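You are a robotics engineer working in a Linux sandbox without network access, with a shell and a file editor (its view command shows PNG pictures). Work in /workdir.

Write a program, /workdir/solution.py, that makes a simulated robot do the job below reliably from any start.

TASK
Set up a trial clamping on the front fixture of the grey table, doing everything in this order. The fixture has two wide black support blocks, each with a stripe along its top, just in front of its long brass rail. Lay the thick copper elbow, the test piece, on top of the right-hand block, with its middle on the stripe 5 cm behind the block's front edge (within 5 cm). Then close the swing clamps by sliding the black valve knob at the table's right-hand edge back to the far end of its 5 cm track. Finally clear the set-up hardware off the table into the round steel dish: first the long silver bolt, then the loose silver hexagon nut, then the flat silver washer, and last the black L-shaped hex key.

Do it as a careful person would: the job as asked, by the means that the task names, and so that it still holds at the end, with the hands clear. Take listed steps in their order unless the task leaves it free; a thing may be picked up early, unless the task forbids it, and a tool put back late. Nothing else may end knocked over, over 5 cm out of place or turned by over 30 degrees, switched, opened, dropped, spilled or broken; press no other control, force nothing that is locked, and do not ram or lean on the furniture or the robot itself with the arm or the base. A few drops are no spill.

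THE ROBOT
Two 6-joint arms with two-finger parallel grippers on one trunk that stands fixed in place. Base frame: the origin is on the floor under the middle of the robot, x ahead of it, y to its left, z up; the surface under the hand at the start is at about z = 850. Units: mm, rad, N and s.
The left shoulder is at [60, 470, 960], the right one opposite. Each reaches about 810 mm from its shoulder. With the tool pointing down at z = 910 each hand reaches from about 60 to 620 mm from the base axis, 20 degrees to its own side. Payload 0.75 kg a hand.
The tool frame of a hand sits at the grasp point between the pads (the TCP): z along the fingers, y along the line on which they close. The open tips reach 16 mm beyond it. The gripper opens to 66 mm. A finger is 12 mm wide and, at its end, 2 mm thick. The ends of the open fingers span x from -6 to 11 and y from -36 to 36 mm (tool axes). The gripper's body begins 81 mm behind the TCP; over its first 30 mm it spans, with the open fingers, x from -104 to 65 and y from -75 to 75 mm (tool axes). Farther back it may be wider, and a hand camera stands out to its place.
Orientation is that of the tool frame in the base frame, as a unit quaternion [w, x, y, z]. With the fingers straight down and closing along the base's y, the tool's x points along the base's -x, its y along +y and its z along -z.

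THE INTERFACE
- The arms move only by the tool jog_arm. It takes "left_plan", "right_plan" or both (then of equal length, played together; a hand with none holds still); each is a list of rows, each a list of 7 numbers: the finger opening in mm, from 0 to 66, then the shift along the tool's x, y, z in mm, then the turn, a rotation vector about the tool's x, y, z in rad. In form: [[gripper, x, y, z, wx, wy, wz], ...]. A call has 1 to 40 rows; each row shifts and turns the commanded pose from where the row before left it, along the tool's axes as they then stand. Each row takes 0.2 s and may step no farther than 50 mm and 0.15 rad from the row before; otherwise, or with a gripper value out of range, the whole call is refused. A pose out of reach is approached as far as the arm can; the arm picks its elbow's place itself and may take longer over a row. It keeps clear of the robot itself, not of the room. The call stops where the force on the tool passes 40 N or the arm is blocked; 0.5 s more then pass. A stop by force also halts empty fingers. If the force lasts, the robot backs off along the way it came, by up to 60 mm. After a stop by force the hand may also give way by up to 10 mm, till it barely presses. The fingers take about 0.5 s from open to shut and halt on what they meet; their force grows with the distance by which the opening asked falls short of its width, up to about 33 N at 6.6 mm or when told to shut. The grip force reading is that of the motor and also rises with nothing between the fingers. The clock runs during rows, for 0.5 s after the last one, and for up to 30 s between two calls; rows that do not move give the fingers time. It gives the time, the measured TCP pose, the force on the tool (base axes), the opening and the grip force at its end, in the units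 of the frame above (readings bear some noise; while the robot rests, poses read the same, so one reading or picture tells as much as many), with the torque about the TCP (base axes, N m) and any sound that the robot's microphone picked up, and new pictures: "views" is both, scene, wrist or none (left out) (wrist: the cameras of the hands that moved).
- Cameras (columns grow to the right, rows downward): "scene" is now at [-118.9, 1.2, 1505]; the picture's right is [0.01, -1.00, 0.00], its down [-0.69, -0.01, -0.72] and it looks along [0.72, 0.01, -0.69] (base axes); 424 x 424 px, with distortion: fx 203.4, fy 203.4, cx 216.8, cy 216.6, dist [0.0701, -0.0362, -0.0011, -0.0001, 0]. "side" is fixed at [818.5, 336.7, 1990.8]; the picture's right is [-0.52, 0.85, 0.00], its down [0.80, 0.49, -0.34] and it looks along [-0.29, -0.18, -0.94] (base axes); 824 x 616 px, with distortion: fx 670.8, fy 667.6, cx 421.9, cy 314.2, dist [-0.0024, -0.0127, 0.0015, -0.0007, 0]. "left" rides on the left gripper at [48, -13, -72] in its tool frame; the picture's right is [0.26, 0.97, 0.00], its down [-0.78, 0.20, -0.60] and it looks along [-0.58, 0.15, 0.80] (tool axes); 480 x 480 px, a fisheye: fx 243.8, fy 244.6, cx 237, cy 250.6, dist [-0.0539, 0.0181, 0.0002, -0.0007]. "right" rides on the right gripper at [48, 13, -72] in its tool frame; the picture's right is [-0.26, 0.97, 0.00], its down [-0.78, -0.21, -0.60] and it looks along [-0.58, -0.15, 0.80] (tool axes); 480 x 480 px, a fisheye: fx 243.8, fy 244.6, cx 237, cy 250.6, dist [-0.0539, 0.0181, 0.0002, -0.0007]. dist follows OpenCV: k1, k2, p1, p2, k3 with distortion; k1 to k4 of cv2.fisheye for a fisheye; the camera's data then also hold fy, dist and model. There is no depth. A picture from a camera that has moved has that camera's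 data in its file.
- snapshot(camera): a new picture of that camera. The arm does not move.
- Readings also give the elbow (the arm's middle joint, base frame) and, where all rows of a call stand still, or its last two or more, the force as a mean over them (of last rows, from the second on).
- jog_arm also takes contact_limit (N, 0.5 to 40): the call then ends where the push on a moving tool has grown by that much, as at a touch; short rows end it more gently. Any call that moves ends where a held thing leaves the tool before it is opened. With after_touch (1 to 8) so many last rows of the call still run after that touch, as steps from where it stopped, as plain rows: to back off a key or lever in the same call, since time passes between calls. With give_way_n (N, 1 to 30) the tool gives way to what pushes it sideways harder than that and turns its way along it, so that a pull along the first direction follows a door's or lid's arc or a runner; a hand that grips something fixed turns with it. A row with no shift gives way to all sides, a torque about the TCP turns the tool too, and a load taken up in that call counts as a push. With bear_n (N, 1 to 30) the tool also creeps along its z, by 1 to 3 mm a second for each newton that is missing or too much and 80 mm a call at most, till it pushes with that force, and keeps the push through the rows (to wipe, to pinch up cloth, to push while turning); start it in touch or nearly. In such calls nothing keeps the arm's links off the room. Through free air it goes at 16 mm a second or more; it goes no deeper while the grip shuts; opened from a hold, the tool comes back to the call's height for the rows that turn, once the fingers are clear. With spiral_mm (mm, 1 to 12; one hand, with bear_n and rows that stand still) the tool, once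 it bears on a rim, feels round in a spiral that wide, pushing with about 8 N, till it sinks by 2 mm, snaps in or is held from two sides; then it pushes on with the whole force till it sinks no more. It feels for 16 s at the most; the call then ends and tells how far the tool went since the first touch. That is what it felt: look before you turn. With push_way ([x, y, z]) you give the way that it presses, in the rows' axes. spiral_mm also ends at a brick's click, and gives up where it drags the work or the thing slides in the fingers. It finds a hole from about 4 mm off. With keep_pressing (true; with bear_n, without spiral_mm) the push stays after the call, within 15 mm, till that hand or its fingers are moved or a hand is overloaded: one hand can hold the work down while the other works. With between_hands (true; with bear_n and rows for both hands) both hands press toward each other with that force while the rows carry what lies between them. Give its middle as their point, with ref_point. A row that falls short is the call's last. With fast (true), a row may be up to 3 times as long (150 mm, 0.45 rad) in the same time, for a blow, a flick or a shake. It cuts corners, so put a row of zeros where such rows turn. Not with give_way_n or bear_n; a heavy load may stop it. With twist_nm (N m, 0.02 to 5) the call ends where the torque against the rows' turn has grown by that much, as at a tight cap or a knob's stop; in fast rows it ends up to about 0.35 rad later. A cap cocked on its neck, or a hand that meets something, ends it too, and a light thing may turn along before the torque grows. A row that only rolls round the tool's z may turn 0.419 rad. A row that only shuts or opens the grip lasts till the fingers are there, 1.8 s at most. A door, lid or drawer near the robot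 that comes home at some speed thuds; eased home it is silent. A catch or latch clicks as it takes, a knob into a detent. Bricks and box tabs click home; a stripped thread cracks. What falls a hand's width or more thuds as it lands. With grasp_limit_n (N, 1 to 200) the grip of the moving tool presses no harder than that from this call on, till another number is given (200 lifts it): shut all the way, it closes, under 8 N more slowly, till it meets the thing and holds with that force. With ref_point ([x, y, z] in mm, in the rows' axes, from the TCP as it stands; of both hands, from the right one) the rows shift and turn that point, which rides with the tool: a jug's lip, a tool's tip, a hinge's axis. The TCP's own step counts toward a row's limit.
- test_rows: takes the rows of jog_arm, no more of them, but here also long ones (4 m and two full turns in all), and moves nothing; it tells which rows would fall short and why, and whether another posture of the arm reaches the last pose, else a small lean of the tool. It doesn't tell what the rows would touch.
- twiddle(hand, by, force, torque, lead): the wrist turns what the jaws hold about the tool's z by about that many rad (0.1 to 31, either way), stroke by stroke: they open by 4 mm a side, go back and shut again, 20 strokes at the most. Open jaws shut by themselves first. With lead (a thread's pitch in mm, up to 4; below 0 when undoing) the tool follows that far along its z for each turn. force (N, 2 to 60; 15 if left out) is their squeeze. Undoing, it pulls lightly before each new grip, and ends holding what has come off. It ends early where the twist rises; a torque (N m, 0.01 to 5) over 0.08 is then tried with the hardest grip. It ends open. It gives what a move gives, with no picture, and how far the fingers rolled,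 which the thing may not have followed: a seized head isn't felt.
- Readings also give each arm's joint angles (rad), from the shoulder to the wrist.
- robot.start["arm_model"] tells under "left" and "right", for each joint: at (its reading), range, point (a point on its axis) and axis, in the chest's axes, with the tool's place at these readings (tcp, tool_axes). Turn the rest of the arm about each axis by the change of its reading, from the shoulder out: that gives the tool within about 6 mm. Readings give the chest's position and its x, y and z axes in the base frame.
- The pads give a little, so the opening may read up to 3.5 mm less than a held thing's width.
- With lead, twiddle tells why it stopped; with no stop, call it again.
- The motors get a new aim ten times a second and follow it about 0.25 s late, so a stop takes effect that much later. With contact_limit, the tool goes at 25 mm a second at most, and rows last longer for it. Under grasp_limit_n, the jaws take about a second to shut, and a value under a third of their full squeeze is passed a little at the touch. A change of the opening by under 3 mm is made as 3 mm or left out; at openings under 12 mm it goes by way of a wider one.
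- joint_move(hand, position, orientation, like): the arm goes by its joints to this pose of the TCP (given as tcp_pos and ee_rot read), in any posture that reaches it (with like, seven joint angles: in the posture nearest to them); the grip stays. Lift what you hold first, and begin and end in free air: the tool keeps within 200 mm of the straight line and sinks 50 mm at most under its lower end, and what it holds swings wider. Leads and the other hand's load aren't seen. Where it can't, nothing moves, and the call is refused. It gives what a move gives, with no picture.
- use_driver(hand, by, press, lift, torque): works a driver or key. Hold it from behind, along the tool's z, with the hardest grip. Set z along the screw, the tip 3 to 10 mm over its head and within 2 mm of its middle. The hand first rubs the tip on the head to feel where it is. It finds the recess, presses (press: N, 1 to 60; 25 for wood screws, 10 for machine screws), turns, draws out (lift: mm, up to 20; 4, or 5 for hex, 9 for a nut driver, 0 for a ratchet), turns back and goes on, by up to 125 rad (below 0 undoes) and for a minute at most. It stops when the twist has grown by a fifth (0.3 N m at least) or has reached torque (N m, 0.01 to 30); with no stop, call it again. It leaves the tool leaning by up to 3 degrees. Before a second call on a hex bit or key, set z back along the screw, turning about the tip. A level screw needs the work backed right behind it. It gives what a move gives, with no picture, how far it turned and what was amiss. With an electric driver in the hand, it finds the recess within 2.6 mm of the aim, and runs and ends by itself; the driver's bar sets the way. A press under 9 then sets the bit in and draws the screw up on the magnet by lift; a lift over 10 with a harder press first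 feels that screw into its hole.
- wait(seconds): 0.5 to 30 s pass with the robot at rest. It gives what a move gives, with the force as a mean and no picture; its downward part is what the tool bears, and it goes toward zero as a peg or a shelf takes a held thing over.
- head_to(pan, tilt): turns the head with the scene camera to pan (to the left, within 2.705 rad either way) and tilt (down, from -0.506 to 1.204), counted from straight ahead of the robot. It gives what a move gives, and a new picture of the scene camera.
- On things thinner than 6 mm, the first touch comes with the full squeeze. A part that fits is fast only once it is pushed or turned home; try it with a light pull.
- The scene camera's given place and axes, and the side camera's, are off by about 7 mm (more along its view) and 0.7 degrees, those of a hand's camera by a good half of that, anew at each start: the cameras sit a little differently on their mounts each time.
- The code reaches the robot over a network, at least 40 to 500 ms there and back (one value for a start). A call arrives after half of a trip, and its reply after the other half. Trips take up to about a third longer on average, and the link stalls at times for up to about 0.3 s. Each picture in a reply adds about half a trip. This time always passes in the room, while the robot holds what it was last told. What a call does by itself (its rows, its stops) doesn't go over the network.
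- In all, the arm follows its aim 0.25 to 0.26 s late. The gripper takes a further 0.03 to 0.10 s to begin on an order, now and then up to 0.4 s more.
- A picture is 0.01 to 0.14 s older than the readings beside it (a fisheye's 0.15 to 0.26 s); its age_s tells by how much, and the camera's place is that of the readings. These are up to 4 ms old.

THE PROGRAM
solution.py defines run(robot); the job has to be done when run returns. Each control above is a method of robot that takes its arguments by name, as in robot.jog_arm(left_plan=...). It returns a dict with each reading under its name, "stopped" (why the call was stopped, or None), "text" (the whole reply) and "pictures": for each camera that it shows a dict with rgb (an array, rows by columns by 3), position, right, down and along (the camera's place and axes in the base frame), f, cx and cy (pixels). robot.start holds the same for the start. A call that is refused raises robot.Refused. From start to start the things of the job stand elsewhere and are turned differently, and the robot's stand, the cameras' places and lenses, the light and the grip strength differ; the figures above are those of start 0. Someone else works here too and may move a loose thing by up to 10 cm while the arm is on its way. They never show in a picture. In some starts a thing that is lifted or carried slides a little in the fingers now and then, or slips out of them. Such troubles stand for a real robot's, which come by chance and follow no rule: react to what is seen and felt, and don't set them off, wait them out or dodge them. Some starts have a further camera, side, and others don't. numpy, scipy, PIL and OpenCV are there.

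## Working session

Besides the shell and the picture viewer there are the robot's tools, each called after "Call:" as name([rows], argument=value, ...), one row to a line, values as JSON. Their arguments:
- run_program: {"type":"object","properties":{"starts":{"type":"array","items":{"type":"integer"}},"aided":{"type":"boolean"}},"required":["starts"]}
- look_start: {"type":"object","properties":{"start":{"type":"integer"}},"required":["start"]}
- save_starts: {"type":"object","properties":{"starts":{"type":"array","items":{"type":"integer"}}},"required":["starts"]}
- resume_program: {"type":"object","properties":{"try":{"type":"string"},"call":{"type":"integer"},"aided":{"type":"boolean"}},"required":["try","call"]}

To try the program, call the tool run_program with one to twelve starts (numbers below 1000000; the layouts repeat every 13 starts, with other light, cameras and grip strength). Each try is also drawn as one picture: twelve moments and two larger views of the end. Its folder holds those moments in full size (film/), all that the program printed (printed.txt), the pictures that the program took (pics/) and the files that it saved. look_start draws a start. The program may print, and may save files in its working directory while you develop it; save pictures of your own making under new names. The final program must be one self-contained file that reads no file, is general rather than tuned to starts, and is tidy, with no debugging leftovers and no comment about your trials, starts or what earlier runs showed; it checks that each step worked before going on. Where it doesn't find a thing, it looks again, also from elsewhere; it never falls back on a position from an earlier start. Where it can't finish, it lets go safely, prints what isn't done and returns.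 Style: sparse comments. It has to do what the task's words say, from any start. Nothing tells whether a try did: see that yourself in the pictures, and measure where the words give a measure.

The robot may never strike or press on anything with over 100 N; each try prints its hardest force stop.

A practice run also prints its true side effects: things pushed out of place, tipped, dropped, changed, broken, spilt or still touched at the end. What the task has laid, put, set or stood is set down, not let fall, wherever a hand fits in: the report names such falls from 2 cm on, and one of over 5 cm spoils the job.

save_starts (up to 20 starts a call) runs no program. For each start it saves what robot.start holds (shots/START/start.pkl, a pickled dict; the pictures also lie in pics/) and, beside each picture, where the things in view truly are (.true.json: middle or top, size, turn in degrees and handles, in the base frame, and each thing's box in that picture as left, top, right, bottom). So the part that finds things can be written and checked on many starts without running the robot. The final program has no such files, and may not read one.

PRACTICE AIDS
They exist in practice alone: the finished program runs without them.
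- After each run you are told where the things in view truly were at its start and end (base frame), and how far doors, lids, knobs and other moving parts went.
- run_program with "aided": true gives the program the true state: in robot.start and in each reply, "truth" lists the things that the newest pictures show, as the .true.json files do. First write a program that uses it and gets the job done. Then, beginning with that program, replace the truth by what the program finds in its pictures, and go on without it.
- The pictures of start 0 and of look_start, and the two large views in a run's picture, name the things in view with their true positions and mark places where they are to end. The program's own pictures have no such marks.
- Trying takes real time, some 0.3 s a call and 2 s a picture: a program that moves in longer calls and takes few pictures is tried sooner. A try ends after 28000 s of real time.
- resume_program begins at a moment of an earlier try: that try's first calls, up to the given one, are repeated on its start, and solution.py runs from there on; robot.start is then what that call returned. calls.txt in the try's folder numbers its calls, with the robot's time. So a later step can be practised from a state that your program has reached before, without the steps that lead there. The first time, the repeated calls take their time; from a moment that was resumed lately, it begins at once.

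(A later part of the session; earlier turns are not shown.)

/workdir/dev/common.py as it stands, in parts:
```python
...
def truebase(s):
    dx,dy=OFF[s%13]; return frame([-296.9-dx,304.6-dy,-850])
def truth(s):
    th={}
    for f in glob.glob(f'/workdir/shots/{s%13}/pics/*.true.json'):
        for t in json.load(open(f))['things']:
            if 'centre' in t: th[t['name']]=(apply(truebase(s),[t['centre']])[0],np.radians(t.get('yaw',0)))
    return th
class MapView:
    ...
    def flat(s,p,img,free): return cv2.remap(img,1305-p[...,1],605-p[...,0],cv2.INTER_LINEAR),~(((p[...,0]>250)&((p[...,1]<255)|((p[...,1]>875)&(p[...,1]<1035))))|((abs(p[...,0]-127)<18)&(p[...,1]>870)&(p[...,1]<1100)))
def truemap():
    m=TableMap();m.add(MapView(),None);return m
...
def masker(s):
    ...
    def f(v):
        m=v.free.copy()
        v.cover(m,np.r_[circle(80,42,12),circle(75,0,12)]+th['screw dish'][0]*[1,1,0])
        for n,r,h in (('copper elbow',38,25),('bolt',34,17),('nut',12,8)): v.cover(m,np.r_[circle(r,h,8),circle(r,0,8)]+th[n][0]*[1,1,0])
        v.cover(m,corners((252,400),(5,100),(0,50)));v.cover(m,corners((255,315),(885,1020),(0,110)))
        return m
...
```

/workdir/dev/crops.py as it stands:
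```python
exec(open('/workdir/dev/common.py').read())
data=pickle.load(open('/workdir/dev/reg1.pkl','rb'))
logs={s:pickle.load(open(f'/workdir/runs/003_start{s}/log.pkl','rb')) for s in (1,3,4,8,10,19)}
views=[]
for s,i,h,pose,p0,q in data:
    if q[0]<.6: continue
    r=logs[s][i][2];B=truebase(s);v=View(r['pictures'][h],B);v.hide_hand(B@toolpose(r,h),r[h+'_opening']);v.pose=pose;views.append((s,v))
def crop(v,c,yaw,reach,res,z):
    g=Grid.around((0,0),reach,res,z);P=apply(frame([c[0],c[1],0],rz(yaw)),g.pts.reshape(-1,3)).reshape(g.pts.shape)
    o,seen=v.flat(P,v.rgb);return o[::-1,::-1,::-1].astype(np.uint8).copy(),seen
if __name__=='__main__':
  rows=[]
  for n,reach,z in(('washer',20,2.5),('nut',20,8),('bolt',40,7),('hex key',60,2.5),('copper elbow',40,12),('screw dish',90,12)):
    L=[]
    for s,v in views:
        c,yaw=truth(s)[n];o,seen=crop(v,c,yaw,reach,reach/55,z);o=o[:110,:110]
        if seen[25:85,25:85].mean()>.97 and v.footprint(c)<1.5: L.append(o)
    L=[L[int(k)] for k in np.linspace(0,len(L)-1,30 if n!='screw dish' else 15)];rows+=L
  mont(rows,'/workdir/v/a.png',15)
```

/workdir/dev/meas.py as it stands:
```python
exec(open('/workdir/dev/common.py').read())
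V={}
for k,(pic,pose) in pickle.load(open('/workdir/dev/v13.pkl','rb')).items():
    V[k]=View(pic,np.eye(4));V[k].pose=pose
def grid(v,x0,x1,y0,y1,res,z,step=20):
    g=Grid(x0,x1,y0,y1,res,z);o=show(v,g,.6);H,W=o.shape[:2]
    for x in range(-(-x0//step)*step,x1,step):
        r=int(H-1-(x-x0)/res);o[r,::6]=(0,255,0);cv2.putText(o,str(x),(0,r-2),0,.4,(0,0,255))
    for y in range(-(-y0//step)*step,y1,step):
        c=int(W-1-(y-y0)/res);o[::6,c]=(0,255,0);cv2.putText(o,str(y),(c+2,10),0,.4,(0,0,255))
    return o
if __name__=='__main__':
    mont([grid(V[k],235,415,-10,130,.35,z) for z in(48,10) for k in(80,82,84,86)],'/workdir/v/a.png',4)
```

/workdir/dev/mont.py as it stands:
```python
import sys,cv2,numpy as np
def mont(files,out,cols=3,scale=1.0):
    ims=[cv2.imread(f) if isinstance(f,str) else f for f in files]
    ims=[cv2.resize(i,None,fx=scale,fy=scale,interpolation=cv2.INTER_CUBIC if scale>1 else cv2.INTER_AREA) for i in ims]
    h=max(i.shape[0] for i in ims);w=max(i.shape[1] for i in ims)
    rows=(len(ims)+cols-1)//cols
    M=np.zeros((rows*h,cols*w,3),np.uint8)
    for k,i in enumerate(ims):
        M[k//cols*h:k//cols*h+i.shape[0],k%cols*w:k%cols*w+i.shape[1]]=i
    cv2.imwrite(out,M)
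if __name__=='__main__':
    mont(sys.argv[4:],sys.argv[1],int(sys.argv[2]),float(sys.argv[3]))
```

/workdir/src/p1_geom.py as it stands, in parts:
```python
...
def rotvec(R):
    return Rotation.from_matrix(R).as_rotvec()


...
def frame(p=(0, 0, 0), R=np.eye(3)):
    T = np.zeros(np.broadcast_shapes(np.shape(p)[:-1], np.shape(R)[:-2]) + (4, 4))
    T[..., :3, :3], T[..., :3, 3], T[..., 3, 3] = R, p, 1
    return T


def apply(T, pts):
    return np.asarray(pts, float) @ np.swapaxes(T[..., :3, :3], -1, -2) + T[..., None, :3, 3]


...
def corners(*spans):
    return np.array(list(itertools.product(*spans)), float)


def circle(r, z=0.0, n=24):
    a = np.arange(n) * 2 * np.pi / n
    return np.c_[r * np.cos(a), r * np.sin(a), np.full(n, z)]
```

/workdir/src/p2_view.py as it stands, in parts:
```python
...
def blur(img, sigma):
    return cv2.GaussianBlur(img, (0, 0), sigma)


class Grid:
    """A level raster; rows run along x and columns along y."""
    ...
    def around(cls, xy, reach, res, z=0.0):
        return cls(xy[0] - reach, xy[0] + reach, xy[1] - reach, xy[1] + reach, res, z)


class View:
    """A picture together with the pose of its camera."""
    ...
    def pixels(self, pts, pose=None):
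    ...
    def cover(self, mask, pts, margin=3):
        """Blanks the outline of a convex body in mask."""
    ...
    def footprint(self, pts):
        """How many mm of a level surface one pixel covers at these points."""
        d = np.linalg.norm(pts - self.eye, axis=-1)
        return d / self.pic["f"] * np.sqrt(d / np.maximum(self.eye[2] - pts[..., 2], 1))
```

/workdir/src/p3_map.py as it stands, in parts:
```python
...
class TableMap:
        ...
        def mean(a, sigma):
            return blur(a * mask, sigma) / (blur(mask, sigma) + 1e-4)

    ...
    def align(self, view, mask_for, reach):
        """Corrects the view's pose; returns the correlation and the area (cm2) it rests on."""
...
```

View /workdir/v/a.png

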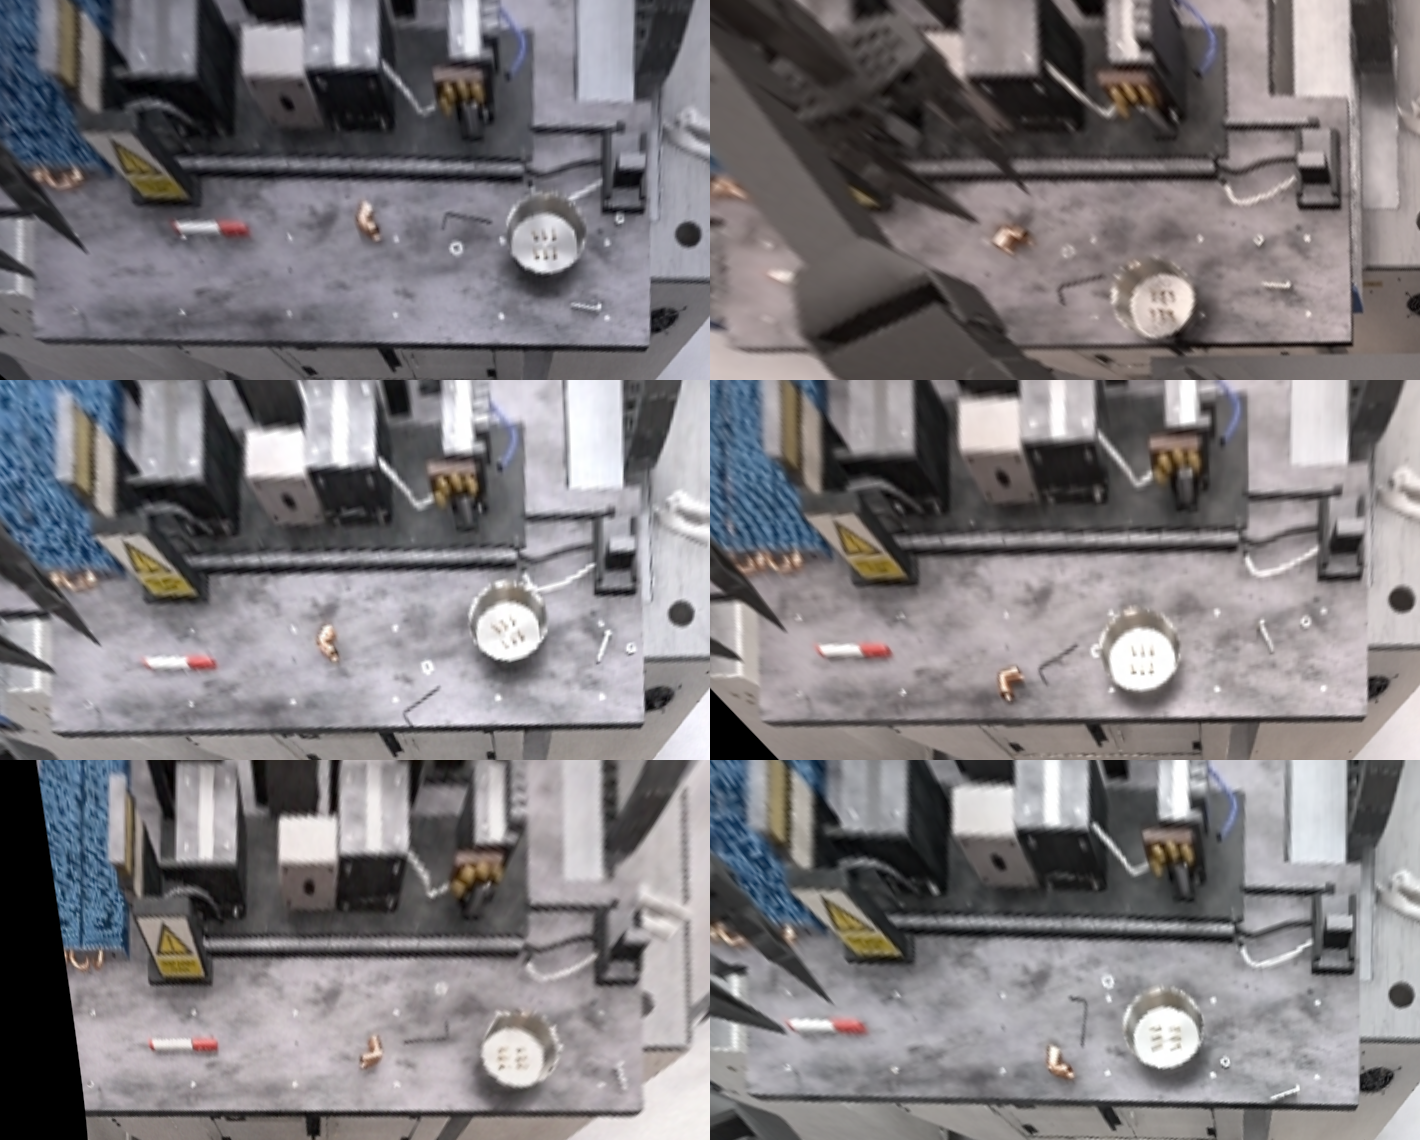

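```bash
cd /workdir; cat > src/p4_table.py <<'E'


# ---------------------------------------------------------------- the table and its fixture

TABLE_HEIGHT = 850.0
SCREW_HEADS = corners((55, 205), 85 + 210 * np.arange(6), (1.5,))
BLOCK = np.array([[406, 577], [503, 628], [0, 90]], float)
KNOB = np.array([[288, 316], [32, 81], [14, 54]], float)
KNOB_TRAVEL = 50.0
X, Y, Z = np.eye(3)


def edge(a, b, light, dark, n):
    """Points along an edge, each with the ways to its light and to its dark side."""
    return np.stack(np.broadcast_arrays(np.linspace(a, b, n), light, dark), 1)


def contrast(view, img, edges, poses, width):
    """For each pose of a body, how clearly the picture shows its edges (-1 to 1)."""
    light, dark = (view.flat(apply(poses, edges[:, 0] + width * edges[:, k]), img) for k in (1, 2))
    return (np.tanh((light[0] - dark[0]) / 0.25) * (light[1] & dark[1])).mean(-1)


def level_poses(xs, ys, yaws):
    c = corners(xs, ys, yaws)
    return frame(c * [1, 1, 0], rz(c[:, 2]))


TABLE_EDGES = np.concatenate([
    edge((0, 30, 0), (0, 1150, 0), X, -Z, 14),
    edge((312, 270, 0), (312, 860, 0), -X, Z, 10),
    edge((380, 235, 0), (600, 235, 0), -Y, Y, 8),
    edge((257, 25, 0), (257, 90, 0), -X, X, 4),
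    edge((265, 99, 10), (390, 99, 10), Y, -Y, 4),
    edge((406, 515, 90), (406, 615, 90), X, -Z, 6),
    edge((403, 629, 30), (403, 629, 80), Y, -Y, 4),
    edge((393, 822, 90), (393, 910, 90), X, -Z, 4),
    edge((256, 895, 0), (256, 1010, 0), -X, X, 4)])


def find_table(view):
    """The table's pose in the frame of the view (origin at the height of its top), and the fit."""
    img, middle = blur(view.grey, 1.0), frame((-300, -500, 0))
    poses = level_poses(np.arange(420, 800, 12), np.arange(-500, 950, 12), (0,))
    found = []
    for yaw in np.arange(-0.4, 0.41, 0.04):
        turned = poses @ frame(R=rz(yaw)) @ middle
        fit = contrast(view, img, TABLE_EDGES, turned, 11)
        found.append((fit.max(), turned[fit.argmax()]))
    pose = max(found, key=lambda f: f[0])[1]
    steps = np.arange(-14, 15, 2)
    near = pose @ np.linalg.inv(middle) @ level_poses(steps, steps, np.arange(-0.04, 0.041, 0.005)) @ middle
    fit = contrast(view, view.grey, TABLE_EDGES, near, 5)
    return near[fit.argmax()], fit.max()


def settle_on_screws(view):
    """Corrects a far view's pose with the bright screw heads of the top; returns how many fit."""
    spots = blur(view.grey, 0.6) - blur(view.grey, 2.0)
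    patch = Grid.around((0, 0), 16, 0.5).pts
    crops = [view.flat(patch + head, cv2.resize(spots, None, fx=1, fy=1)) for head in SCREW_HEADS]
    common = sum(np.clip(img, 0, 0.06) * seen for img, seen in crops)
    offset = patch.reshape(-1, 3)[common.argmax()]
    near = np.linalg.norm(patch - offset, axis=-1) < 8
    heads, seen_at = [], []
    for head, (img, seen) in zip(SCREW_HEADS, crops):
        top = img[near].max()
        if seen[near].all() and top > 0.025:
            w = np.maximum(img - top / 2, 0) * near
            heads.append(head)
            seen_at.append(view.pixels(head + np.tensordot(w, patch, 2) / w.sum())[0])
    if len(heads) < 4:
        return 0
    start, heads = view.pose, np.array(heads)

    def moved(p):
        return frame(p[6:9] * [1, 1, 0], rz(p[8])) @ start @ frame(p[:3], rot(p[3:6]))

    def misfit(p):
        off = (view.pixels(heads, moved(p))[0] - seen_at).ravel() / 0.3
        return np.r_[off / (1 + (off / 2) ** 2) ** 0.4, p / np.repeat([5, 0.008, 20], 3) * np.r_[[1] * 8, 1000]]

    best = least_squares(misfit, np.zeros(9), x_scale=[1, 1, 1, .002, .002, .002, 1, 1, .002]).x
    view.pose = moved(best)
    return int((np.linalg.norm(view.pixels(heads)[0] - seen_at, axis=1) < 0.8).sum())
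E
cat > dev/sc1.py <<'E'
exec(open('/workdir/dev/common.py').read())
scenes=pickle.load(open('dev/scenes.pkl','rb'))
scenes+=[(s,pickle.load(open(f'shots/{s}/start.pkl','rb'))['pictures']['scene']) for s in range(13)]
tm=truemap()
for s,p in scenes:
    t=time.time()
    v=View(p,frame([0,0,-850]));T,fit=find_table(v)
    B=np.linalg.inv(T)@frame([0,0,-850]);v=View(p,B)
    e0=(B@np.linalg.inv(truebase(s)))
    n=settle_on_screws(v);P=v.pose.copy()
    q=tm.align(v,masker(s),15)
    pts=corners((20,290),(20,700),(0,))
    d=apply(v.pose@np.linalg.inv(P),pts);E=v.eye;d=E+(d-E)*(E[2]/(E[2]-d[:,2]))[:,None]-pts
    print(s,'fit %.2f'%fit,(apply(e0,[[150,400,0]])-[150,400,0]),'yaw %.1f'%np.degrees(rotvec(e0[:3,:3])[2]),n,'corr %.2f'%q[0],d[:,:2].ravel(),'%.1fs'%(time.time()-t))
E
python dev/sc1.py; python dev/crops.py
```

```text
1 fit 0.91 [[ 4.5 -4.8  0. ]] yaw 0.9 12 corr 0.69 [-4.3  1.8 -4.  -3.5 -6.6  1.9 -6.  -3.4] 0.7s
3 fit 0.64 [[  1.6 -31.3   0. ]] yaw 0.3 8 corr 0.57 [ -5.2   1.1   2.1 -11.5  -7.9  -2.8  -2.5 -15.4] 0.7s
4 fit 0.86 [[17.3 -8.6  0. ]] yaw -0.9 8 corr 0.69 [-5.2 -1.5 -5.4 -1.  -4.8 -0.6 -3.   1.3] 0.6s
8 fit 0.83 [[-8. 13.  0.]] yaw -0.6 12 corr 0.73 [-3.8  1.5 -3.4 -3.1 -9.5  3.5 -7.9 -4.2] 0.6s
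10 fit 0.52 [[ 32.2 -13.2   0. ]] yaw 0.6 7 corr 0.72 [-11.2  -5.7  -5.4   4.6  -3.7  -9.9   4.5   3.9] 0.7s
19 fit 0.95 [[ 1.3 -3.7  0. ]] yaw 1.1 12 corr 0.73 [-3.3  0.3 -4.4 -2.1 -5.8  1.3 -6.8 -2.5] 0.6s
0 fit 0.61 [[-11.1 -14.6   0. ]] yaw 0.0 10 corr 0.51 [-3.1 -0.  -2.9 -2.3 -4.9 -0.  -5.2 -3.5] 0.7s
1 fit 0.58 [[ 4.5 -4.8  0. ]] yaw 0.9 10 corr 0.68 [-4.   1.3 -3.6 -3.8 -6.5  1.4 -6.  -4.2] 0.7s
2 fit 0.69 [[11.4  0.7  0. ]] yaw 0.3 11 corr 0.70 [-4.7 -0.1 -5.6 -3.2 -4.5 -0.3 -5.5 -2.1] 0.6s
3 fit 0.63 [[ -1.8 -32.1   0. ]] yaw 0.6 8 corr 0.58 [ -5.5   1.3   1.5  -6.6  -9.2  -2.   -2.7 -11.3] 0.6s
4 fit 0.64 [[ 13.2 -10.6   0. ]] yaw -0.9 8 corr 0.66 [-4.3 -1.8 -5.5 -0.7 -2.7 -1.3 -2.9  1.5] 0.7s
5 fit 0.69 [[-8.1  5.   0. ]] yaw -0.6 10 corr 0.60 [-3.7  1.8 -2.4 -2.3 -7.   2.7 -4.2 -2.2] 0.6s
6 fit 0.68 [[ -4.5 -15.4   0. ]] yaw 0.3 11 corr 0.68 [-3.3  1.3 -4.  -3.5 -5.5  1.1 -7.4 -4.7] 0.6s
7 fit 0.71 [[11.9 -1.2  0. ]] yaw -0.6 9 corr 0.63 [-4.9 -0.4 -2.6 -2.3 -7.6  0.4 -2.7 -1.6] 0.6s
8 fit 0.52 [[-5.5 14.2  0. ]] yaw -0.3 8 corr 0.55 [ -4.2   1.3  -3.8  -2.5 -10.1   3.7  -8.2  -3.6] 0.8s
9 fit 0.71 [[2.3 3.2 0. ]] yaw 0.9 7 corr 0.57 [-3.8 -1.5 -5.2 -6.3 -5.4 -1.5 -7.7 -7.2] 0.6s
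10 fit 0.73 [[24.4  0.   0. ]] yaw -0.3 7 corr 0.70 [-3.6 -8.3 -5.8 -1.6  1.7 -9.6  0.1 -0.2] 0.7s
11 fit 0.62 [[-7.1  1.4  0. ]] yaw 0.0 10 corr 0.53 [-3.9 -0.1 -3.6 -2.  -7.3  1.  -6.7 -3.3] 0.7s
12 fit 0.61 [[  8. -12.   0.]] yaw 0.6 9 corr 0.51 [-8.  -6.3 -4.8  1.9 -5.5 -7.3 -2.2  0.2] 0.8s
```

View /workdir/v/a.png

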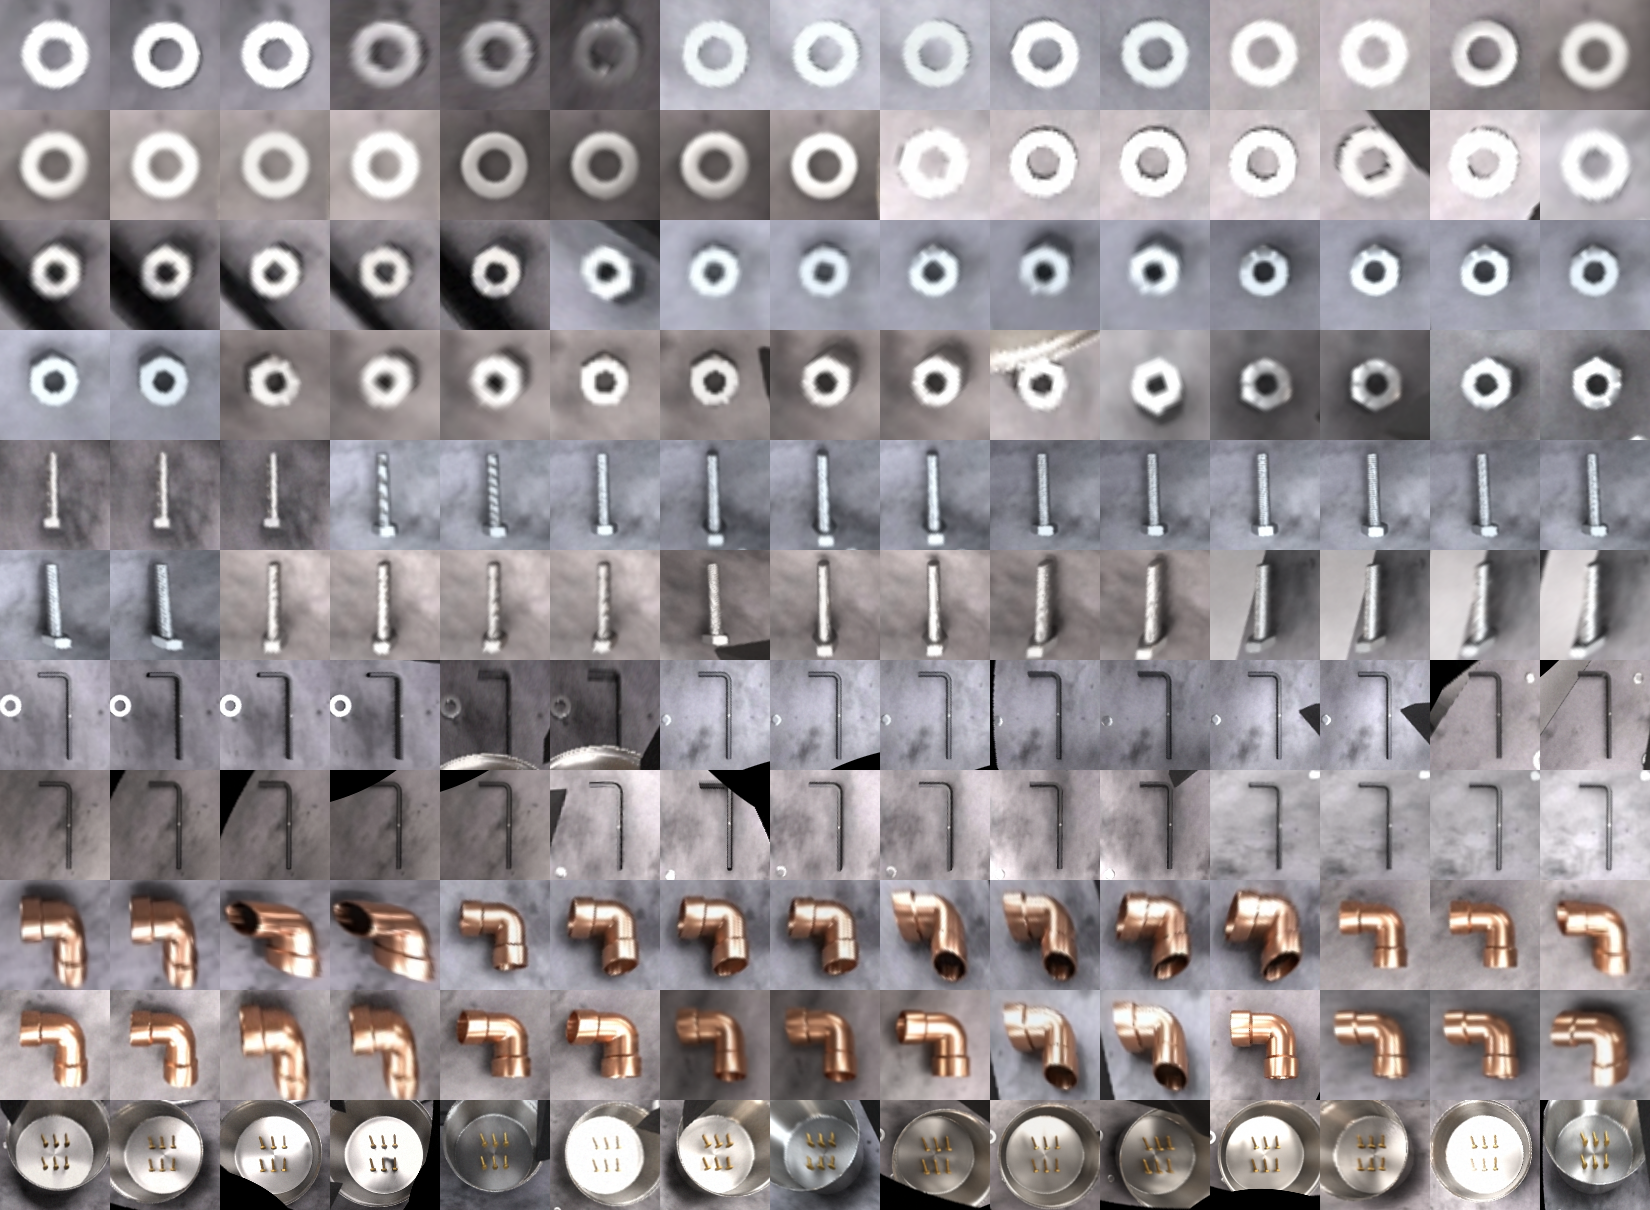

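```bash
cd /workdir; cat > dev/dots.py <<'E'
__name__='x';exec(open('/workdir/dev/crops.py').read())
patch=Grid.around((0,0),12,.5).pts
for head in SCREW_HEADS[[0,1,2,3,6,7,8,9]]:
    A=[];b=[]
    for s,v in views:
        if v.footprint(head)>1.3: continue
        img,seen=v.flat(patch+head*[1,1,0])
        if not seen.all(): continue
        img=img-np.median(img)
        if img.max()<.25: continue
        w=np.maximum(img-img.max()/2,0);c=np.tensordot(w,patch,2)/w.sum()
        if np.linalg.norm(c)>7: continue
        d=head*[1,1,0]+c-v.eye;k=-d[:2]/d[2]
        A+=[[1,0,k[0]],[0,1,k[1]]];b+=list(c[:2])
    A=np.array(A);b=np.array(b)
    r=least_squares(lambda p:A@p-b,np.zeros(3),loss='cauchy',f_scale=.7)
    print(head,len(b)//2,r.x,np.median(abs(r.fun)).round(2))
E
python dev/dots.py; cat dev/anchor.py
```

```text
[55.  85.   1.5] 32 [ 0.2 -0.1 -1.3] 0.43
[ 55.  295.    1.5] 23 [-1.4 -0.4 -2. ] 0.2
[ 55.  505.    1.5] 27 [-0.5 -0.  -3.5] 0.64
[ 55.  715.    1.5] 14 [-0.6  1.  -3.9] 0.34
[205.   85.    1.5] 21 [-1.8 -0.7 -1.4] 0.11
[205.  295.    1.5] 10 [-1.1 -0.5 -2.4] 0.26
[205.  505.    1.5] 16 [-1.5 -0.8 -1.5] 0.1
[205.  715.    1.5] 11 [-0.7  0.1 -3.9] 0.2
import sys; sys.path.insert(0,'/workdir/dev')
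from kin import *
m=cv2.imread('/workdir/dev/map0.png');g=m[...,1].astype(np.float32)
d=cv2.GaussianBlur(g,(0,0),3)-cv2.GaussianBlur(g,(0,0),6)
A=[];B=[]
for x,v in ((500,402),(350,552)):
    for k,u in enumerate((1216,1006,797,588,378,168)):
        w=d[v-6:v+7,u-6:u+7];w=np.maximum(w-.5*w.max(),0);yy,xx=np.mgrid[-6:7,-6:7]
        A.append([u+(w*xx).sum()/w.sum(),v+(w*yy).sum()/w.sum()]);B.append([1000-(-220+210*k),900-x])
A=np.array(A);B=np.array(B,float);print((A-B).round(1))
H=cv2.estimateAffinePartial2D(A,B,method=cv2.LMEDS)[0];print(H,(np.c_[A,np.ones(12)]@H.T-B).round(1))
cv2.imwrite('/workdir/dev/map1.png',cv2.warpAffine(m,H,(m.shape[1],m.shape[0]),flags=cv2.INTER_CUBIC))
import pickle,json
poses=pickle.load(open('/workdir/dev/sideposes.pkl','rb'))
E=[]
for s in range(20):
    pic=pickle.load(open(f'/workdir/shots/{s}/start.pkl','rb'))['pictures']['side'];dx,dy=OFF[s%13]
    for t in json.load(open(f'/workdir/shots/{s}/pics/000_side.true.json'))['things']:
        if t['name']!='washer': continue
        c=t['centre'];o=ortho(pic,c[0]-30,c[0]+30,c[1]-30,c[1]+30,.5,852.5,poses[s])[...,1].astype(np.float32)
        r=np.hypot(*np.mgrid[-30:31,-30:31])*.5;T=((r<12)&(r>6.5)).astype(np.float32)
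        _,q,_,(u,v)=cv2.minMaxLoc(cv2.matchTemplate(o,T,cv2.TM_CCOEFF_NORMED))
        p=np.array([c[0]+30-(v+30)*.5-dx,c[1]+30-(u+30)*.5-dy]);uv=H@[1000-p[1],900-p[0],1]
        if q>.6:E.append([900-uv[1]+dx-c[0],1000-uv[0]+dy-c[1]])
print(np.round(E,1),np.median(E,0))
```

```bash
cd /workdir; python - <<'E'
s=open('src/p4_table.py').read()
s=s.replace("SCREW_HEADS = corners((55, 205), 85 + 210 * np.arange(6), (1.5,))","SCREW_HEADS = corners((55, 205), 85 + 210 * np.arange(6), (-2.5,))  # where their glints seem to lie")
i=s.index("def settle_on_screws")
s=s[:i]+'''def settle_on_screws(view):
    """Corrects a far view's pose with the bright screw heads of the top; returns how many fit."""
    spots = blur(view.grey, 0.6) - blur(view.grey, 2.0)
    middle, steps = np.array([130, 500, 0]), np.arange(-24, 25, 2)
    poses = level_poses(steps, steps, np.arange(-0.03, 0.031, 0.006))
    trials = np.concatenate([apply(poses, (SCREW_HEADS - middle) * scale) + middle
                             for scale in np.arange(0.96, 1.041, 0.008)])
    glint, seen = view.flat(trials, spots)
    guesses = trials[(np.clip(glint, -0.03, 0.08) * seen).sum(1).argmax()]
    patch = Grid.around((0, 0), 7, 0.5).pts
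    heads, seen_at = [], []
    for head, guess in zip(SCREW_HEADS, guesses):
        img, seen = view.flat(patch + guess, spots)
        if seen.all() and img.max() > 0.025:
            w = np.maximum(img - img.max() / 2, 0)
            heads.append(head)
            seen_at.append(view.pixels(guess + np.tensordot(w, patch, 2) / w.sum())[0])
    if len(heads) < 4:
        return 0
    start, heads = view.pose, np.array(heads)
    spread = np.array([7, 7, 7, 0.012, 0.012, 0.012, 20, 20, 0.02])

    def moved(p):
        p = p * spread
        return frame((p[6], p[7], 0), rz(p[8])) @ start @ frame(p[:3], rot(p[3:6]))

    def misfit(p, tolerance):
        off = (view.pixels(heads, moved(p))[0] - seen_at).ravel() / 0.25
        return np.r_[off / np.sqrt(1 + (off / tolerance) ** 2), p]

    best = np.zeros(9)
    for tolerance in (30, 6, 2.5):
        best = least_squares(misfit, best, args=(tolerance,)).x
    view.pose = moved(best)
    return int((np.linalg.norm(view.pixels(heads)[0] - seen_at, axis=1) < 0.8).sum())
'''
open('src/p4_table.py','w').write(s)
E
python dev/sc1.py
```

```text
Traceback (most recent call last):
  File "/workdir/dev/sc1.py", line 10, in <module>
    n=settle_on_screws(v);P=v.pose.copy()
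  File "<string>", line 326, in settle_on_screws
  File "<string>", line 151, in flat
cv2.error: OpenCV(4.12.0) /io/opencv/modules/imgproc/src/imgwarp.cpp:1713: error: (-215:Assertion failed) dst.cols < SHRT_MAX && dst.rows < SHRT_MAX && src.cols < SHRT_MAX && src.rows < SHRT_MAX in function 'remap'
```

```bash
cd /workdir; sed -i 's/trials = np.concatenate(\[apply(poses, (SCREW_HEADS - middle) \* scale) + middle/trials = np.concatenate([apply(poses, (SCREW_HEADS - middle) * scale) + middle/; s/np.arange(-24, 25, 2)/np.arange(-24, 25, 2.5)/; s/np.arange(-0.03, 0.031, 0.006))/np.arange(-0.028, 0.03, 0.008))/; s/np.arange(0.96, 1.041, 0.008)/np.arange(0.96, 1.041, 0.01)/' src/p4_table.py; python dev/sc1.py
```

```text
1 fit 0.91 [[ 4.5 -4.8  0. ]] yaw 0.9 12 corr 0.69 [-1.6 -0.2 -1.  -1.  -1.7 -0.4 -0.7 -0.7] 0.7s
3 fit 0.64 [[  1.6 -31.3   0. ]] yaw 0.3 9 corr 0.57 [-0.5 -1.  -2.   0.1 -0.6 -0.1 -1.6  1.1] 0.8s
4 fit 0.86 [[17.3 -8.6  0. ]] yaw -0.9 11 corr 0.69 [-1.9 -0.9 -0.7 -1.6 -1.1 -1.7  0.2 -1.4] 0.7s
8 fit 0.83 [[-8. 13.  0.]] yaw -0.6 11 corr 0.73 [-0.7 -0.  -1.  -1.2 -3.5  1.5 -2.8 -1.4] 0.6s
10 fit 0.52 [[ 32.2 -13.2   0. ]] yaw 0.6 11 corr 0.72 [-3.2 -1.3 -1.3  0.5 -0.8 -4.1  0.2 -0.7] 0.8s
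19 fit 0.95 [[ 1.3 -3.7  0. ]] yaw 1.1 12 corr 0.73 [-0.4 -0.8 -1.5  0.  -1.9  0.6 -2.3  0.1] 0.8s
0 fit 0.61 [[-11.1 -14.6   0. ]] yaw 0.0 9 corr 0.51 [-3.6 -0.1 -1.3 -0.2 -4.4 -0.5 -2.  -1.3] 0.7s
1 fit 0.58 [[ 4.5 -4.8  0. ]] yaw 0.9 10 corr 0.68 [-0.8 -0.6 -1.1 -1.3 -0.9 -0.5 -1.1 -1. ] 0.8s
2 fit 0.69 [[11.4  0.7  0. ]] yaw 0.3 10 corr 0.70 [-1.6 -2.  -2.6 -0.8 -0.7 -1.5 -0.9  0.5] 0.7s
3 fit 0.63 [[ -1.8 -32.1   0. ]] yaw 0.6 8 corr 0.58 [-1.7 -0.7 -0.5  0.  -2.8 -1.  -1.1 -1.1] 0.7s
4 fit 0.64 [[ 13.2 -10.6   0. ]] yaw -0.9 10 corr 0.66 [-0.1  0.1 -0.9 -1.3  0.8  0.1  0.1  0.1] 0.7s
5 fit 0.69 [[-8.1  5.   0. ]] yaw -0.6 10 corr 0.60 [-2.   1.  -0.3 -0.2 -4.2  1.9 -0.5  0. ] 0.6s
6 fit 0.68 [[ -4.5 -15.4   0. ]] yaw 0.3 12 corr 0.68 [-0.  -1.1 -1.5  0.   0.  -0.1 -0.8  1.1] 0.7s
7 fit 0.71 [[11.9 -1.2  0. ]] yaw -0.6 9 corr 0.63 [ 0.6  0.5 -0.5 -1.4 -0.8  1.7 -0.5  0.2] 0.7s
8 fit 0.52 [[-5.5 14.2  0. ]] yaw -0.3 6 corr 0.55 [ 0.  -1.2 -3.   0.9 -4.2  3.7 -3.2  3.1] 1.0s
9 fit 0.71 [[2.3 3.2 0. ]] yaw 0.9 8 corr 0.57 [-0.9 -0.6 -5.3 -5.3 -1.2  0.3 -7.3 -4.8] 0.7s
10 fit 0.73 [[24.4  0.   0. ]] yaw -0.3 11 corr 0.70 [-4.4 -0.2 -1.9 -0.  -3.8 -1.7 -1.3 -1. ] 0.7s
11 fit 0.62 [[-7.1  1.4  0. ]] yaw 0.0 10 corr 0.53 [-0.7 -1.1 -1.2  0.1 -2.4  0.3 -1.9  0. ] 0.8s
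12 fit 0.61 [[  8. -12.   0.]] yaw 0.6 8 corr 0.51 [-4.8 -2.  -1.4 -0.2 -5.5 -2.6 -1.7 -2. ] 0.8s
```

```bash
cd /workdir
cat > src/p5_things.py <<'E'


# ---------------------------------------------------------------- the loose things

def rod(a, b, r):
    """Hull points of a level cylinder."""
    a, b = np.array(a, float), np.array(b, float)
    ring = circle(r, n=12)[:, :2] @ [np.cross(Z, b - a) / np.linalg.norm(b - a), Z]
    return np.r_[a + ring, b + ring]


def coppery(view):
    """How much each pixel leans to copper, compared with the picture's cast."""
    r, g, b = np.moveaxis(np.log(blur(view.rgb, 0.7) + 12), -1, 0)
    warm, red = r - b - np.median(r - b), r - g - np.median(r - g)
    return np.clip(np.minimum(np.minimum(warm, 2.6 * red), 5 * (warm - red) + 0.1), 0, 0.35) * 2


class Kind:
    """Looks of a thing: convex parts with their shade, painted in this order."""

    def __init__(self, name, parts, level, period, res, enough, coloured=False, two_sided=False):
        self.name, self.parts, self.level, self.period = name, parts, level, period
        self.res, self.enough, self.coloured = res, enough, coloured
        self.flips = (1, -1) if two_sided else (1,)
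        self.body = np.concatenate([p for p, _ in parts])
        self.radius, self.height = np.hypot(*self.body.T[:2]).max(), self.body[:, 2].max()


ELBOW = Kind("copper elbow", [(rod((11.5, 8, 12.5), (11.5, 24, 12.5), 12.5), 1),
                              (rod((-8, -11.5, 12.5), (-24, -11.5, 12.5), 12.5), 1),
                              (np.r_[rod((11.5, 8, 12.5), (11.5, 2, 12.5), 11), rod((7, -7, 12.5), (7.5, -6.5, 12.5), 11)], 1),
                              (np.r_[rod((-8, -11.5, 12.5), (-2, -11.5, 12.5), 11), rod((7, -7, 12.5), (7.5, -6.5, 12.5), 11)], 1)],
             12.5, 2 * np.pi, 2.0, 0.5, coloured=True)
BOLT = Kind("bolt", [(rod((-22, 0, 8.5), (29, 0, 8.5), 3.7), 1), (corners((-29, -22), (-5.5, 5.5), (16.5,)), 1)],
            9, 2 * np.pi, 1.25, 0.5)
NUT = Kind("nut", [(circle(9.3, 8, 6), 1), (circle(4.2, 8), 0)], 8, np.pi / 3, 1.0, 0.6)
WASHER = Kind("washer", [(circle(12, 2.5), 1), (circle(6.3, 2.5), 0)], 2.5, 0, 1.0, 0.5)
KEY = Kind("hex key", [(rod((-48, -15, 2.7), (40, -15, 2.7), 2.9), -1), (rod((39, -15, 2.7), (45, -9, 2.7), 2.9), -1),
                       (rod((45, -10, 2.7), (45, 18, 2.7), 2.9), -1)], 2.7, 2 * np.pi, 1.25, 0.5, two_sided=True)


class Sighting:
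    def __init__(self, kind, xy, yaw, flip, score):
        self.kind, self.xy, self.yaw, self.flip, self.score = kind, np.array(xy, float), yaw, flip, score

    @property
    def pose(self):
        return frame(np.r_[self.xy, 0], rz(self.yaw))

    @property
    def body(self):
        return apply(self.pose, self.kind.body * [1, self.flip, 1])


def slopes(view, kind, grid, free):
    """Top view's gradient with its length levelled off, so that faint edges count too."""
    img = coppery(view) if kind.coloured else view.grey
    size = view.footprint(grid.pts).min()
    img, seen = view.flat(grid.pts, blur(img, max(0.4 * grid.res / size, 0.3)), free)
    g = np.dstack(np.gradient(blur(img, 0.6 * kind.res / grid.res), grid.res))
    seen = cv2.erode(seen.astype(np.uint8), np.ones((3, 3)))
    return (g * (seen / np.sqrt((g * g).sum(-1) + 0.05 ** 2))[..., None]).astype(np.float32)


def outline(kind, yaw, flip, res, slant):
    """Gradient of the thing's painted top view, as seen from a direction with this slant."""
    n = int((kind.radius + 0.6 * kind.height * np.linalg.norm(slant)) / res) + 3
    img = np.zeros((4 * (2 * n + 1),) * 2, np.float32)
    for pts, shade in kind.parts:
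        pts = (pts * [1, flip, 1]) @ rz(yaw).T
        xy = ((pts[:, :2] + (pts[:, 2:] - kind.level) * slant) / res + n) * 4 + 1.5
        cv2.fillConvexPoly(img, cv2.convexHull(np.round(xy[:, ::-1] * 8).astype(np.int32)), shade, shift=3)
    g = np.dstack(np.gradient(cv2.resize(img, (2 * n + 1,) * 2, interpolation=cv2.INTER_AREA)))
    return (g / np.linalg.norm(g, axis=-1).sum()).astype(np.float32)


def match(view, kind, grid, free, turns, slant):
    """Best score at each cell of the grid, and the turn (yaw, flip) that gives it."""
    field = slopes(view, kind, grid, free)
    best, which = np.full(field.shape[:2], -1, np.float32), np.zeros(field.shape[:2], int)
    for i, (yaw, flip) in enumerate(turns):
        kernel = outline(kind, yaw, flip, grid.res, slant)
        score = sum(cv2.filter2D(field[..., k], -1, kernel[..., k], borderType=cv2.BORDER_CONSTANT) for k in (0, 1))
        which[score > best] = i
        best = np.maximum(best, score)
    return best, which


def refine(view, seen, free):
    kind, res = seen.kind, seen.kind.res / 2
    grid = Grid.around(seen.xy, kind.radius + kind.height + 12, res, kind.level)
    slant = (seen.xy - view.eye[:2]) / (view.eye[2] - kind.level)
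    step = 1.0 / kind.radius
    yaws = seen.yaw + step * np.arange(-5, 6) if kind.period else [0.0]
    if kind in (BOLT, ELBOW):
        yaws = np.r_[yaws, yaws + np.pi] if kind is BOLT else seen.yaw + 2 * step * np.arange(-8, 9)
    turns = [(yaw, seen.flip) for yaw in yaws]
    score, which = match(view, kind, grid, free, turns, slant)
    score[np.linalg.norm(grid.pts[..., :2] - seen.xy, axis=-1) > 10] = -1
    at = np.unravel_index(score.argmax(), score.shape)
    return Sighting(kind, grid.pts[at][:2], *turns[which[at]], float(score[at]))


def spot(view, kind, area, free, count=3):
    """The likeliest places of a thing within an area (x0, x1, y0, y1), best first."""
    grid = Grid(*area, kind.res, kind.level)
    n = max(int(kind.period * kind.radius / 3.5), 1)
    turns = [(kind.period * i / n, flip) for i in range(n) for flip in kind.flips]
    score, which = match(view, kind, grid, free, turns, np.zeros(2))
    found = []
    for _ in range(count):
        at = np.unravel_index(score.argmax(), score.shape)
        if score[at] < 0.6 * kind.enough:
            break
        xy = grid.pts[at][:2]
        found.append(refine(view, Sighting(kind, xy, *turns[which[at]], 0), free))
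        score[np.linalg.norm(grid.pts[..., :2] - xy, axis=-1) < 0.6 * kind.radius + 6] = -1
    return sorted(found, key=lambda s: -s.score)


DISH_RIM, DISH_HEIGHT, DISH_FLOOR, FLOOR_HEIGHT = 74.5, 42.0, 63.0, 12.0


def find_dish(view, area):
    """Middle of the dish by the circles of its rim and its floor, and the fit."""
    rings = np.r_[circle(DISH_RIM, DISH_HEIGHT, 36), circle(DISH_FLOOR, FLOOR_HEIGHT, 36)]
    out = np.r_[circle(1, 0, 36), circle(1, 0, 36)]
    along = np.cross(Z, out)
    for res in (4.0, 1.0):
        places = Grid(*area, res).pts.reshape(-1, 1, 3)
        width = max(0.7 * res, 1.5, 0.6 * view.footprint(places[len(places) // 2, 0]))
        img = blur(view.grey, float(np.clip(0.4 * width / view.footprint(places).min(), 0.4, 3)))

        def step(way):
            (a, seen_a), (b, seen_b) = (view.flat(places + rings + s * width * way, img) for s in (-1, 1))
            return np.tanh(abs(a - b) / 0.15) * (seen_a & seen_b)

        fit = (step(out) - step(along)).mean(1)
        x, y = places[fit.argmax(), 0, :2]
        area = (x - 6, x + 6, y - 6, y + 6)
    return np.array([x, y], float), float(fit.max())
E
cat > dev/det1.py <<'E'
__name__='x';exec(open('/workdir/dev/crops.py').read())
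res=[]
kinds=[k for k in (ELBOW,BOLT,NUT,WASHER,KEY) if len(sys.argv)<2 or k.name[0] in sys.argv[1]]
for i,(s,v) in list(enumerate(views))[::2]:
    th=truth(s);free=v.free.copy()
    v.cover(free,np.r_[circle(76,42,16),circle(68,0,16)]+th['screw dish'][0]*[1,1,0],1)
    m=v.eye[:2]+v.eye[2]*v.pose[:2,2]*.6
    area=(-10,310,max(m[1]-250,-10),max(m[1]+250,100))
    for k in kinds:
        c,yaw=th[k.name];t=time.time()
        ok=v.flat(apply(frame(c*[1,1,0],rz(yaw)),k.body)[None],None,free)[1].mean()>.9 and area[2]+k.radius<c[1]<area[3]-k.radius
        f=spot(v,k,area,free)
        good=[x for x in f if np.linalg.norm(x.xy-c[:2])<8];bad=[x for x in f if np.linalg.norm(x.xy-c[:2])>=k.radius+5]
        g=good[0] if good else None
        e=((g.xy-c[:2])@rz(yaw)[:2,:2]).tolist()+[np.degrees((g.yaw-yaw+k.period/2)%k.period-k.period/2) if k.period else 0] if g else [np.nan]*3
        res.append((k.name,i,s,ok,v.footprint(c),g.score if g else 0,*e,bad[0].score if bad else 0,bad[0].xy if bad else None,time.time()-t))
for k in kinds:
    R=[r for r in res if r[0]==k.name];V=[r for r in R if r[3] and r[4]<1.8]
    print(k.name,len(V),'t %.2f'%np.mean([r[-1] for r in R]))
    print('  true',np.sort([int(100*r[5]) for r in V]))
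    E=np.array([r[6:9] for r in V]);print('  err',np.nanmedian(E,0),np.nanpercentile(abs(E),[50,90,100],axis=0).ravel())
    print('  false',[(r[1],r[2],int(100*r[9]),r[10].astype(int).tolist()) for r in sorted(R,key=lambda r:-r[9])[:7] if r[9]>0])
    print('  weak',[(r[1],r[2],round(float(r[4]),1)) for r in sorted(V,key=lambda r:r[5])[:5]])
if len(sys.argv)<2 or 'd' in sys.argv[1]:
  o=[]
  for s,v in views[::2]+[(s,View(p,truebase(s))) for s,p in pickle.load(open('dev/scenes.pkl','rb'))]:
    c=truth(s)['screw dish'][0]
    if v.flat((circle(74,42)+c*[1,1,0])[None])[1].mean()<.6: continue
    t=time.time();xy,q=find_dish(v,(20,280,c[1]-200,c[1]+200));o.append((round(float(v.footprint(c)),1),int(100*q),*(xy-c[:2]).round().astype(int).tolist()))
  print(o,time.time()-t)
E
python dev/det1.py
```

```text
copper elbow 17 t 0.30
  true [51 64 64 70 71 72 73 74 76 76 77 77 78 80 80 83 84]
  err [ 1.3 -1.  -0.5] [1.3 1.  1.8 2.4 1.7 2.6 2.7 1.9 4. ]
  false [(12, 1, 41, [210, 819]), (38, 4, 32, [277, 945]), (90, 10, 30, [136, 907]), (48, 4, 26, [113, 895])]
  weak [(10, 1, 1.5), (90, 10, 1.3), (34, 3, 1.4), (8, 1, 1.4), (98, 10, 0.7)]
bolt 14 t 0.85
  true [ 0  0  0 63 73 79 81 81 82 83 83 87 88 89]
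  err [-0.9  0.9  0.8] [0.9 0.9 1.2 1.1 1.3 4.2 1.2 1.5 4.3]
  false [(44, 4, 78, [298, 122]), (116, 19, 78, [295, 130]), (102, 10, 77, [295, 126]), (18, 1, 76, [296, 124]), (126, 19, 75, [299, 118]), (92, 10, 73, [271, 183]), (60, 4, 73, [268, 188])]
  weak [(52, 4, 1.1), (82, 8, 1.3), (116, 19, 1.4), (22, 1, 1.0), (80, 8, 1.3)]
nut 20 t 0.09
  true [76 88 90 91 91 91 92 92 92 92 92 93 93 93 93 94 94 94 95 95]
  err [ 0.7 -0.3  0.7] [ 0.7  0.4  3.1  0.9  0.9 20.2  1.   1.  27.2]
  false [(106, 19, 65, [39, 572]), (64, 8, 65, [37, 707]), (48, 4, 60, [198, 619]), (82, 8, 59, [268, 87]), (126, 19, 57, [270, 84]), (50, 4, 56, [181, 634]), (98, 10, 56, [86, 569])]
  weak [(94, 10, 1.4), (124, 19, 1.6), (54, 4, 1.3), (112, 19, 1.1), (56, 4, 1.3)]
washer 28 t 0.04
  true [73 76 79 82 84 84 87 87 87 88 89 90 90 91 92 92 93 94 94 94 95 95 96 96 96 96 96 97]
  err [ 0.  -0.1  0. ] [0.1 0.3 0.  0.5 0.7 0.  1.  0.9 0. ]
  false [(68, 8, 52, [162, 186]), (94, 10, 50, [101, 556]), (70, 8, 48, [74, 706]), (30, 3, 48, [207, 653]), (28, 3, 44, [208, 655]), (36, 3, 43, [198, 668]), (8, 1, 43, [245, 577])]
  weak [(92, 10, 1.3), (94, 10, 1.7), (110, 19, 1.6), (24, 1, 1.4), (112, 19, 1.6)]
hex key 20 t 1.87
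  true [63 80 81 86 86 88 88 88 88 88 90 90 90 91 91 91 91 91 93 94]
  err [-0.3  0.3 -0. ] [0.4 0.4 0.2 1.  1.9 0.9 2.2 2.  1.2]
  false [(38, 4, 80, [277, 931]), (16, 1, 80, [273, 59]), (82, 8, 78, [276, 52]), (120, 19, 77, [274, 55]), (118, 19, 77, [273, 54]), (122, 19, 77, [273, 54]), (18, 1, 77, [303, 82])]
  weak [(100, 10, 0.9), (94, 10, 1.4), (2, 1, 1.2), (102, 10, 1.1), (110, 19, 1.3)]
[(1.4, 29, -2, -2), (2.2, 29, 0, 0), (1.3, 53, -1, 2), (0.7, 47, -2, 1), (0.5, 56, -1, 2), (1.2, 45, 1, 0), (2.5, 41, -3, -1), (1.3, 54, -2, -1), (1.1, 40, -1, 0), (2.9, 23, 0, 0), (1.7, 30, -2, 2), (1.5, 45, -1, 1), (1.6, 45, 2, 3), (1.4, 39, 1, -1), (1.9, 33, -2, -2), (0.9, 63, -2, -1), (0.7, 44, -2, -1), (1.4, 41, -2, -2), (1.8, 28, -1, 2), (2.1, 27, -1, 0), (1.1, 58, -2, 1), (1.0, 38, -1, 0), (0.9, 47, -1, 1), (2.2, 25, 1, 1), (2.2, 31, 0, -1), (2.2, 29, 1, 0), (2.7, 19, -1, -3), (5.0, 43, -2, -2), (5.1, 38, -5, 29), (5.1, 40, -7, 8), (4.3, 53, 10, -8), (5.4, 41, -19, 4), (4.5, 53, 2, -1)] 0.08251428604125977
```

```bash
cd /workdir; cat > dev/q.py <<'E'
__name__='x';exec(open('/workdir/dev/meas.py').read())
m=cv2.imread('dev/map1.png')
a=grid(V[80],225,425,-10,330,.4,8);b=grid(V[82],225,425,-10,330,.4,8);c=grid(V[84],225,425,-10,330,.4,8);d=grid(V[65],225,425,180,520,.4,8)
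mont([a,b,c,d],'v/a.png',2)
E
python dev/q.py
```

```text
(no output)
```

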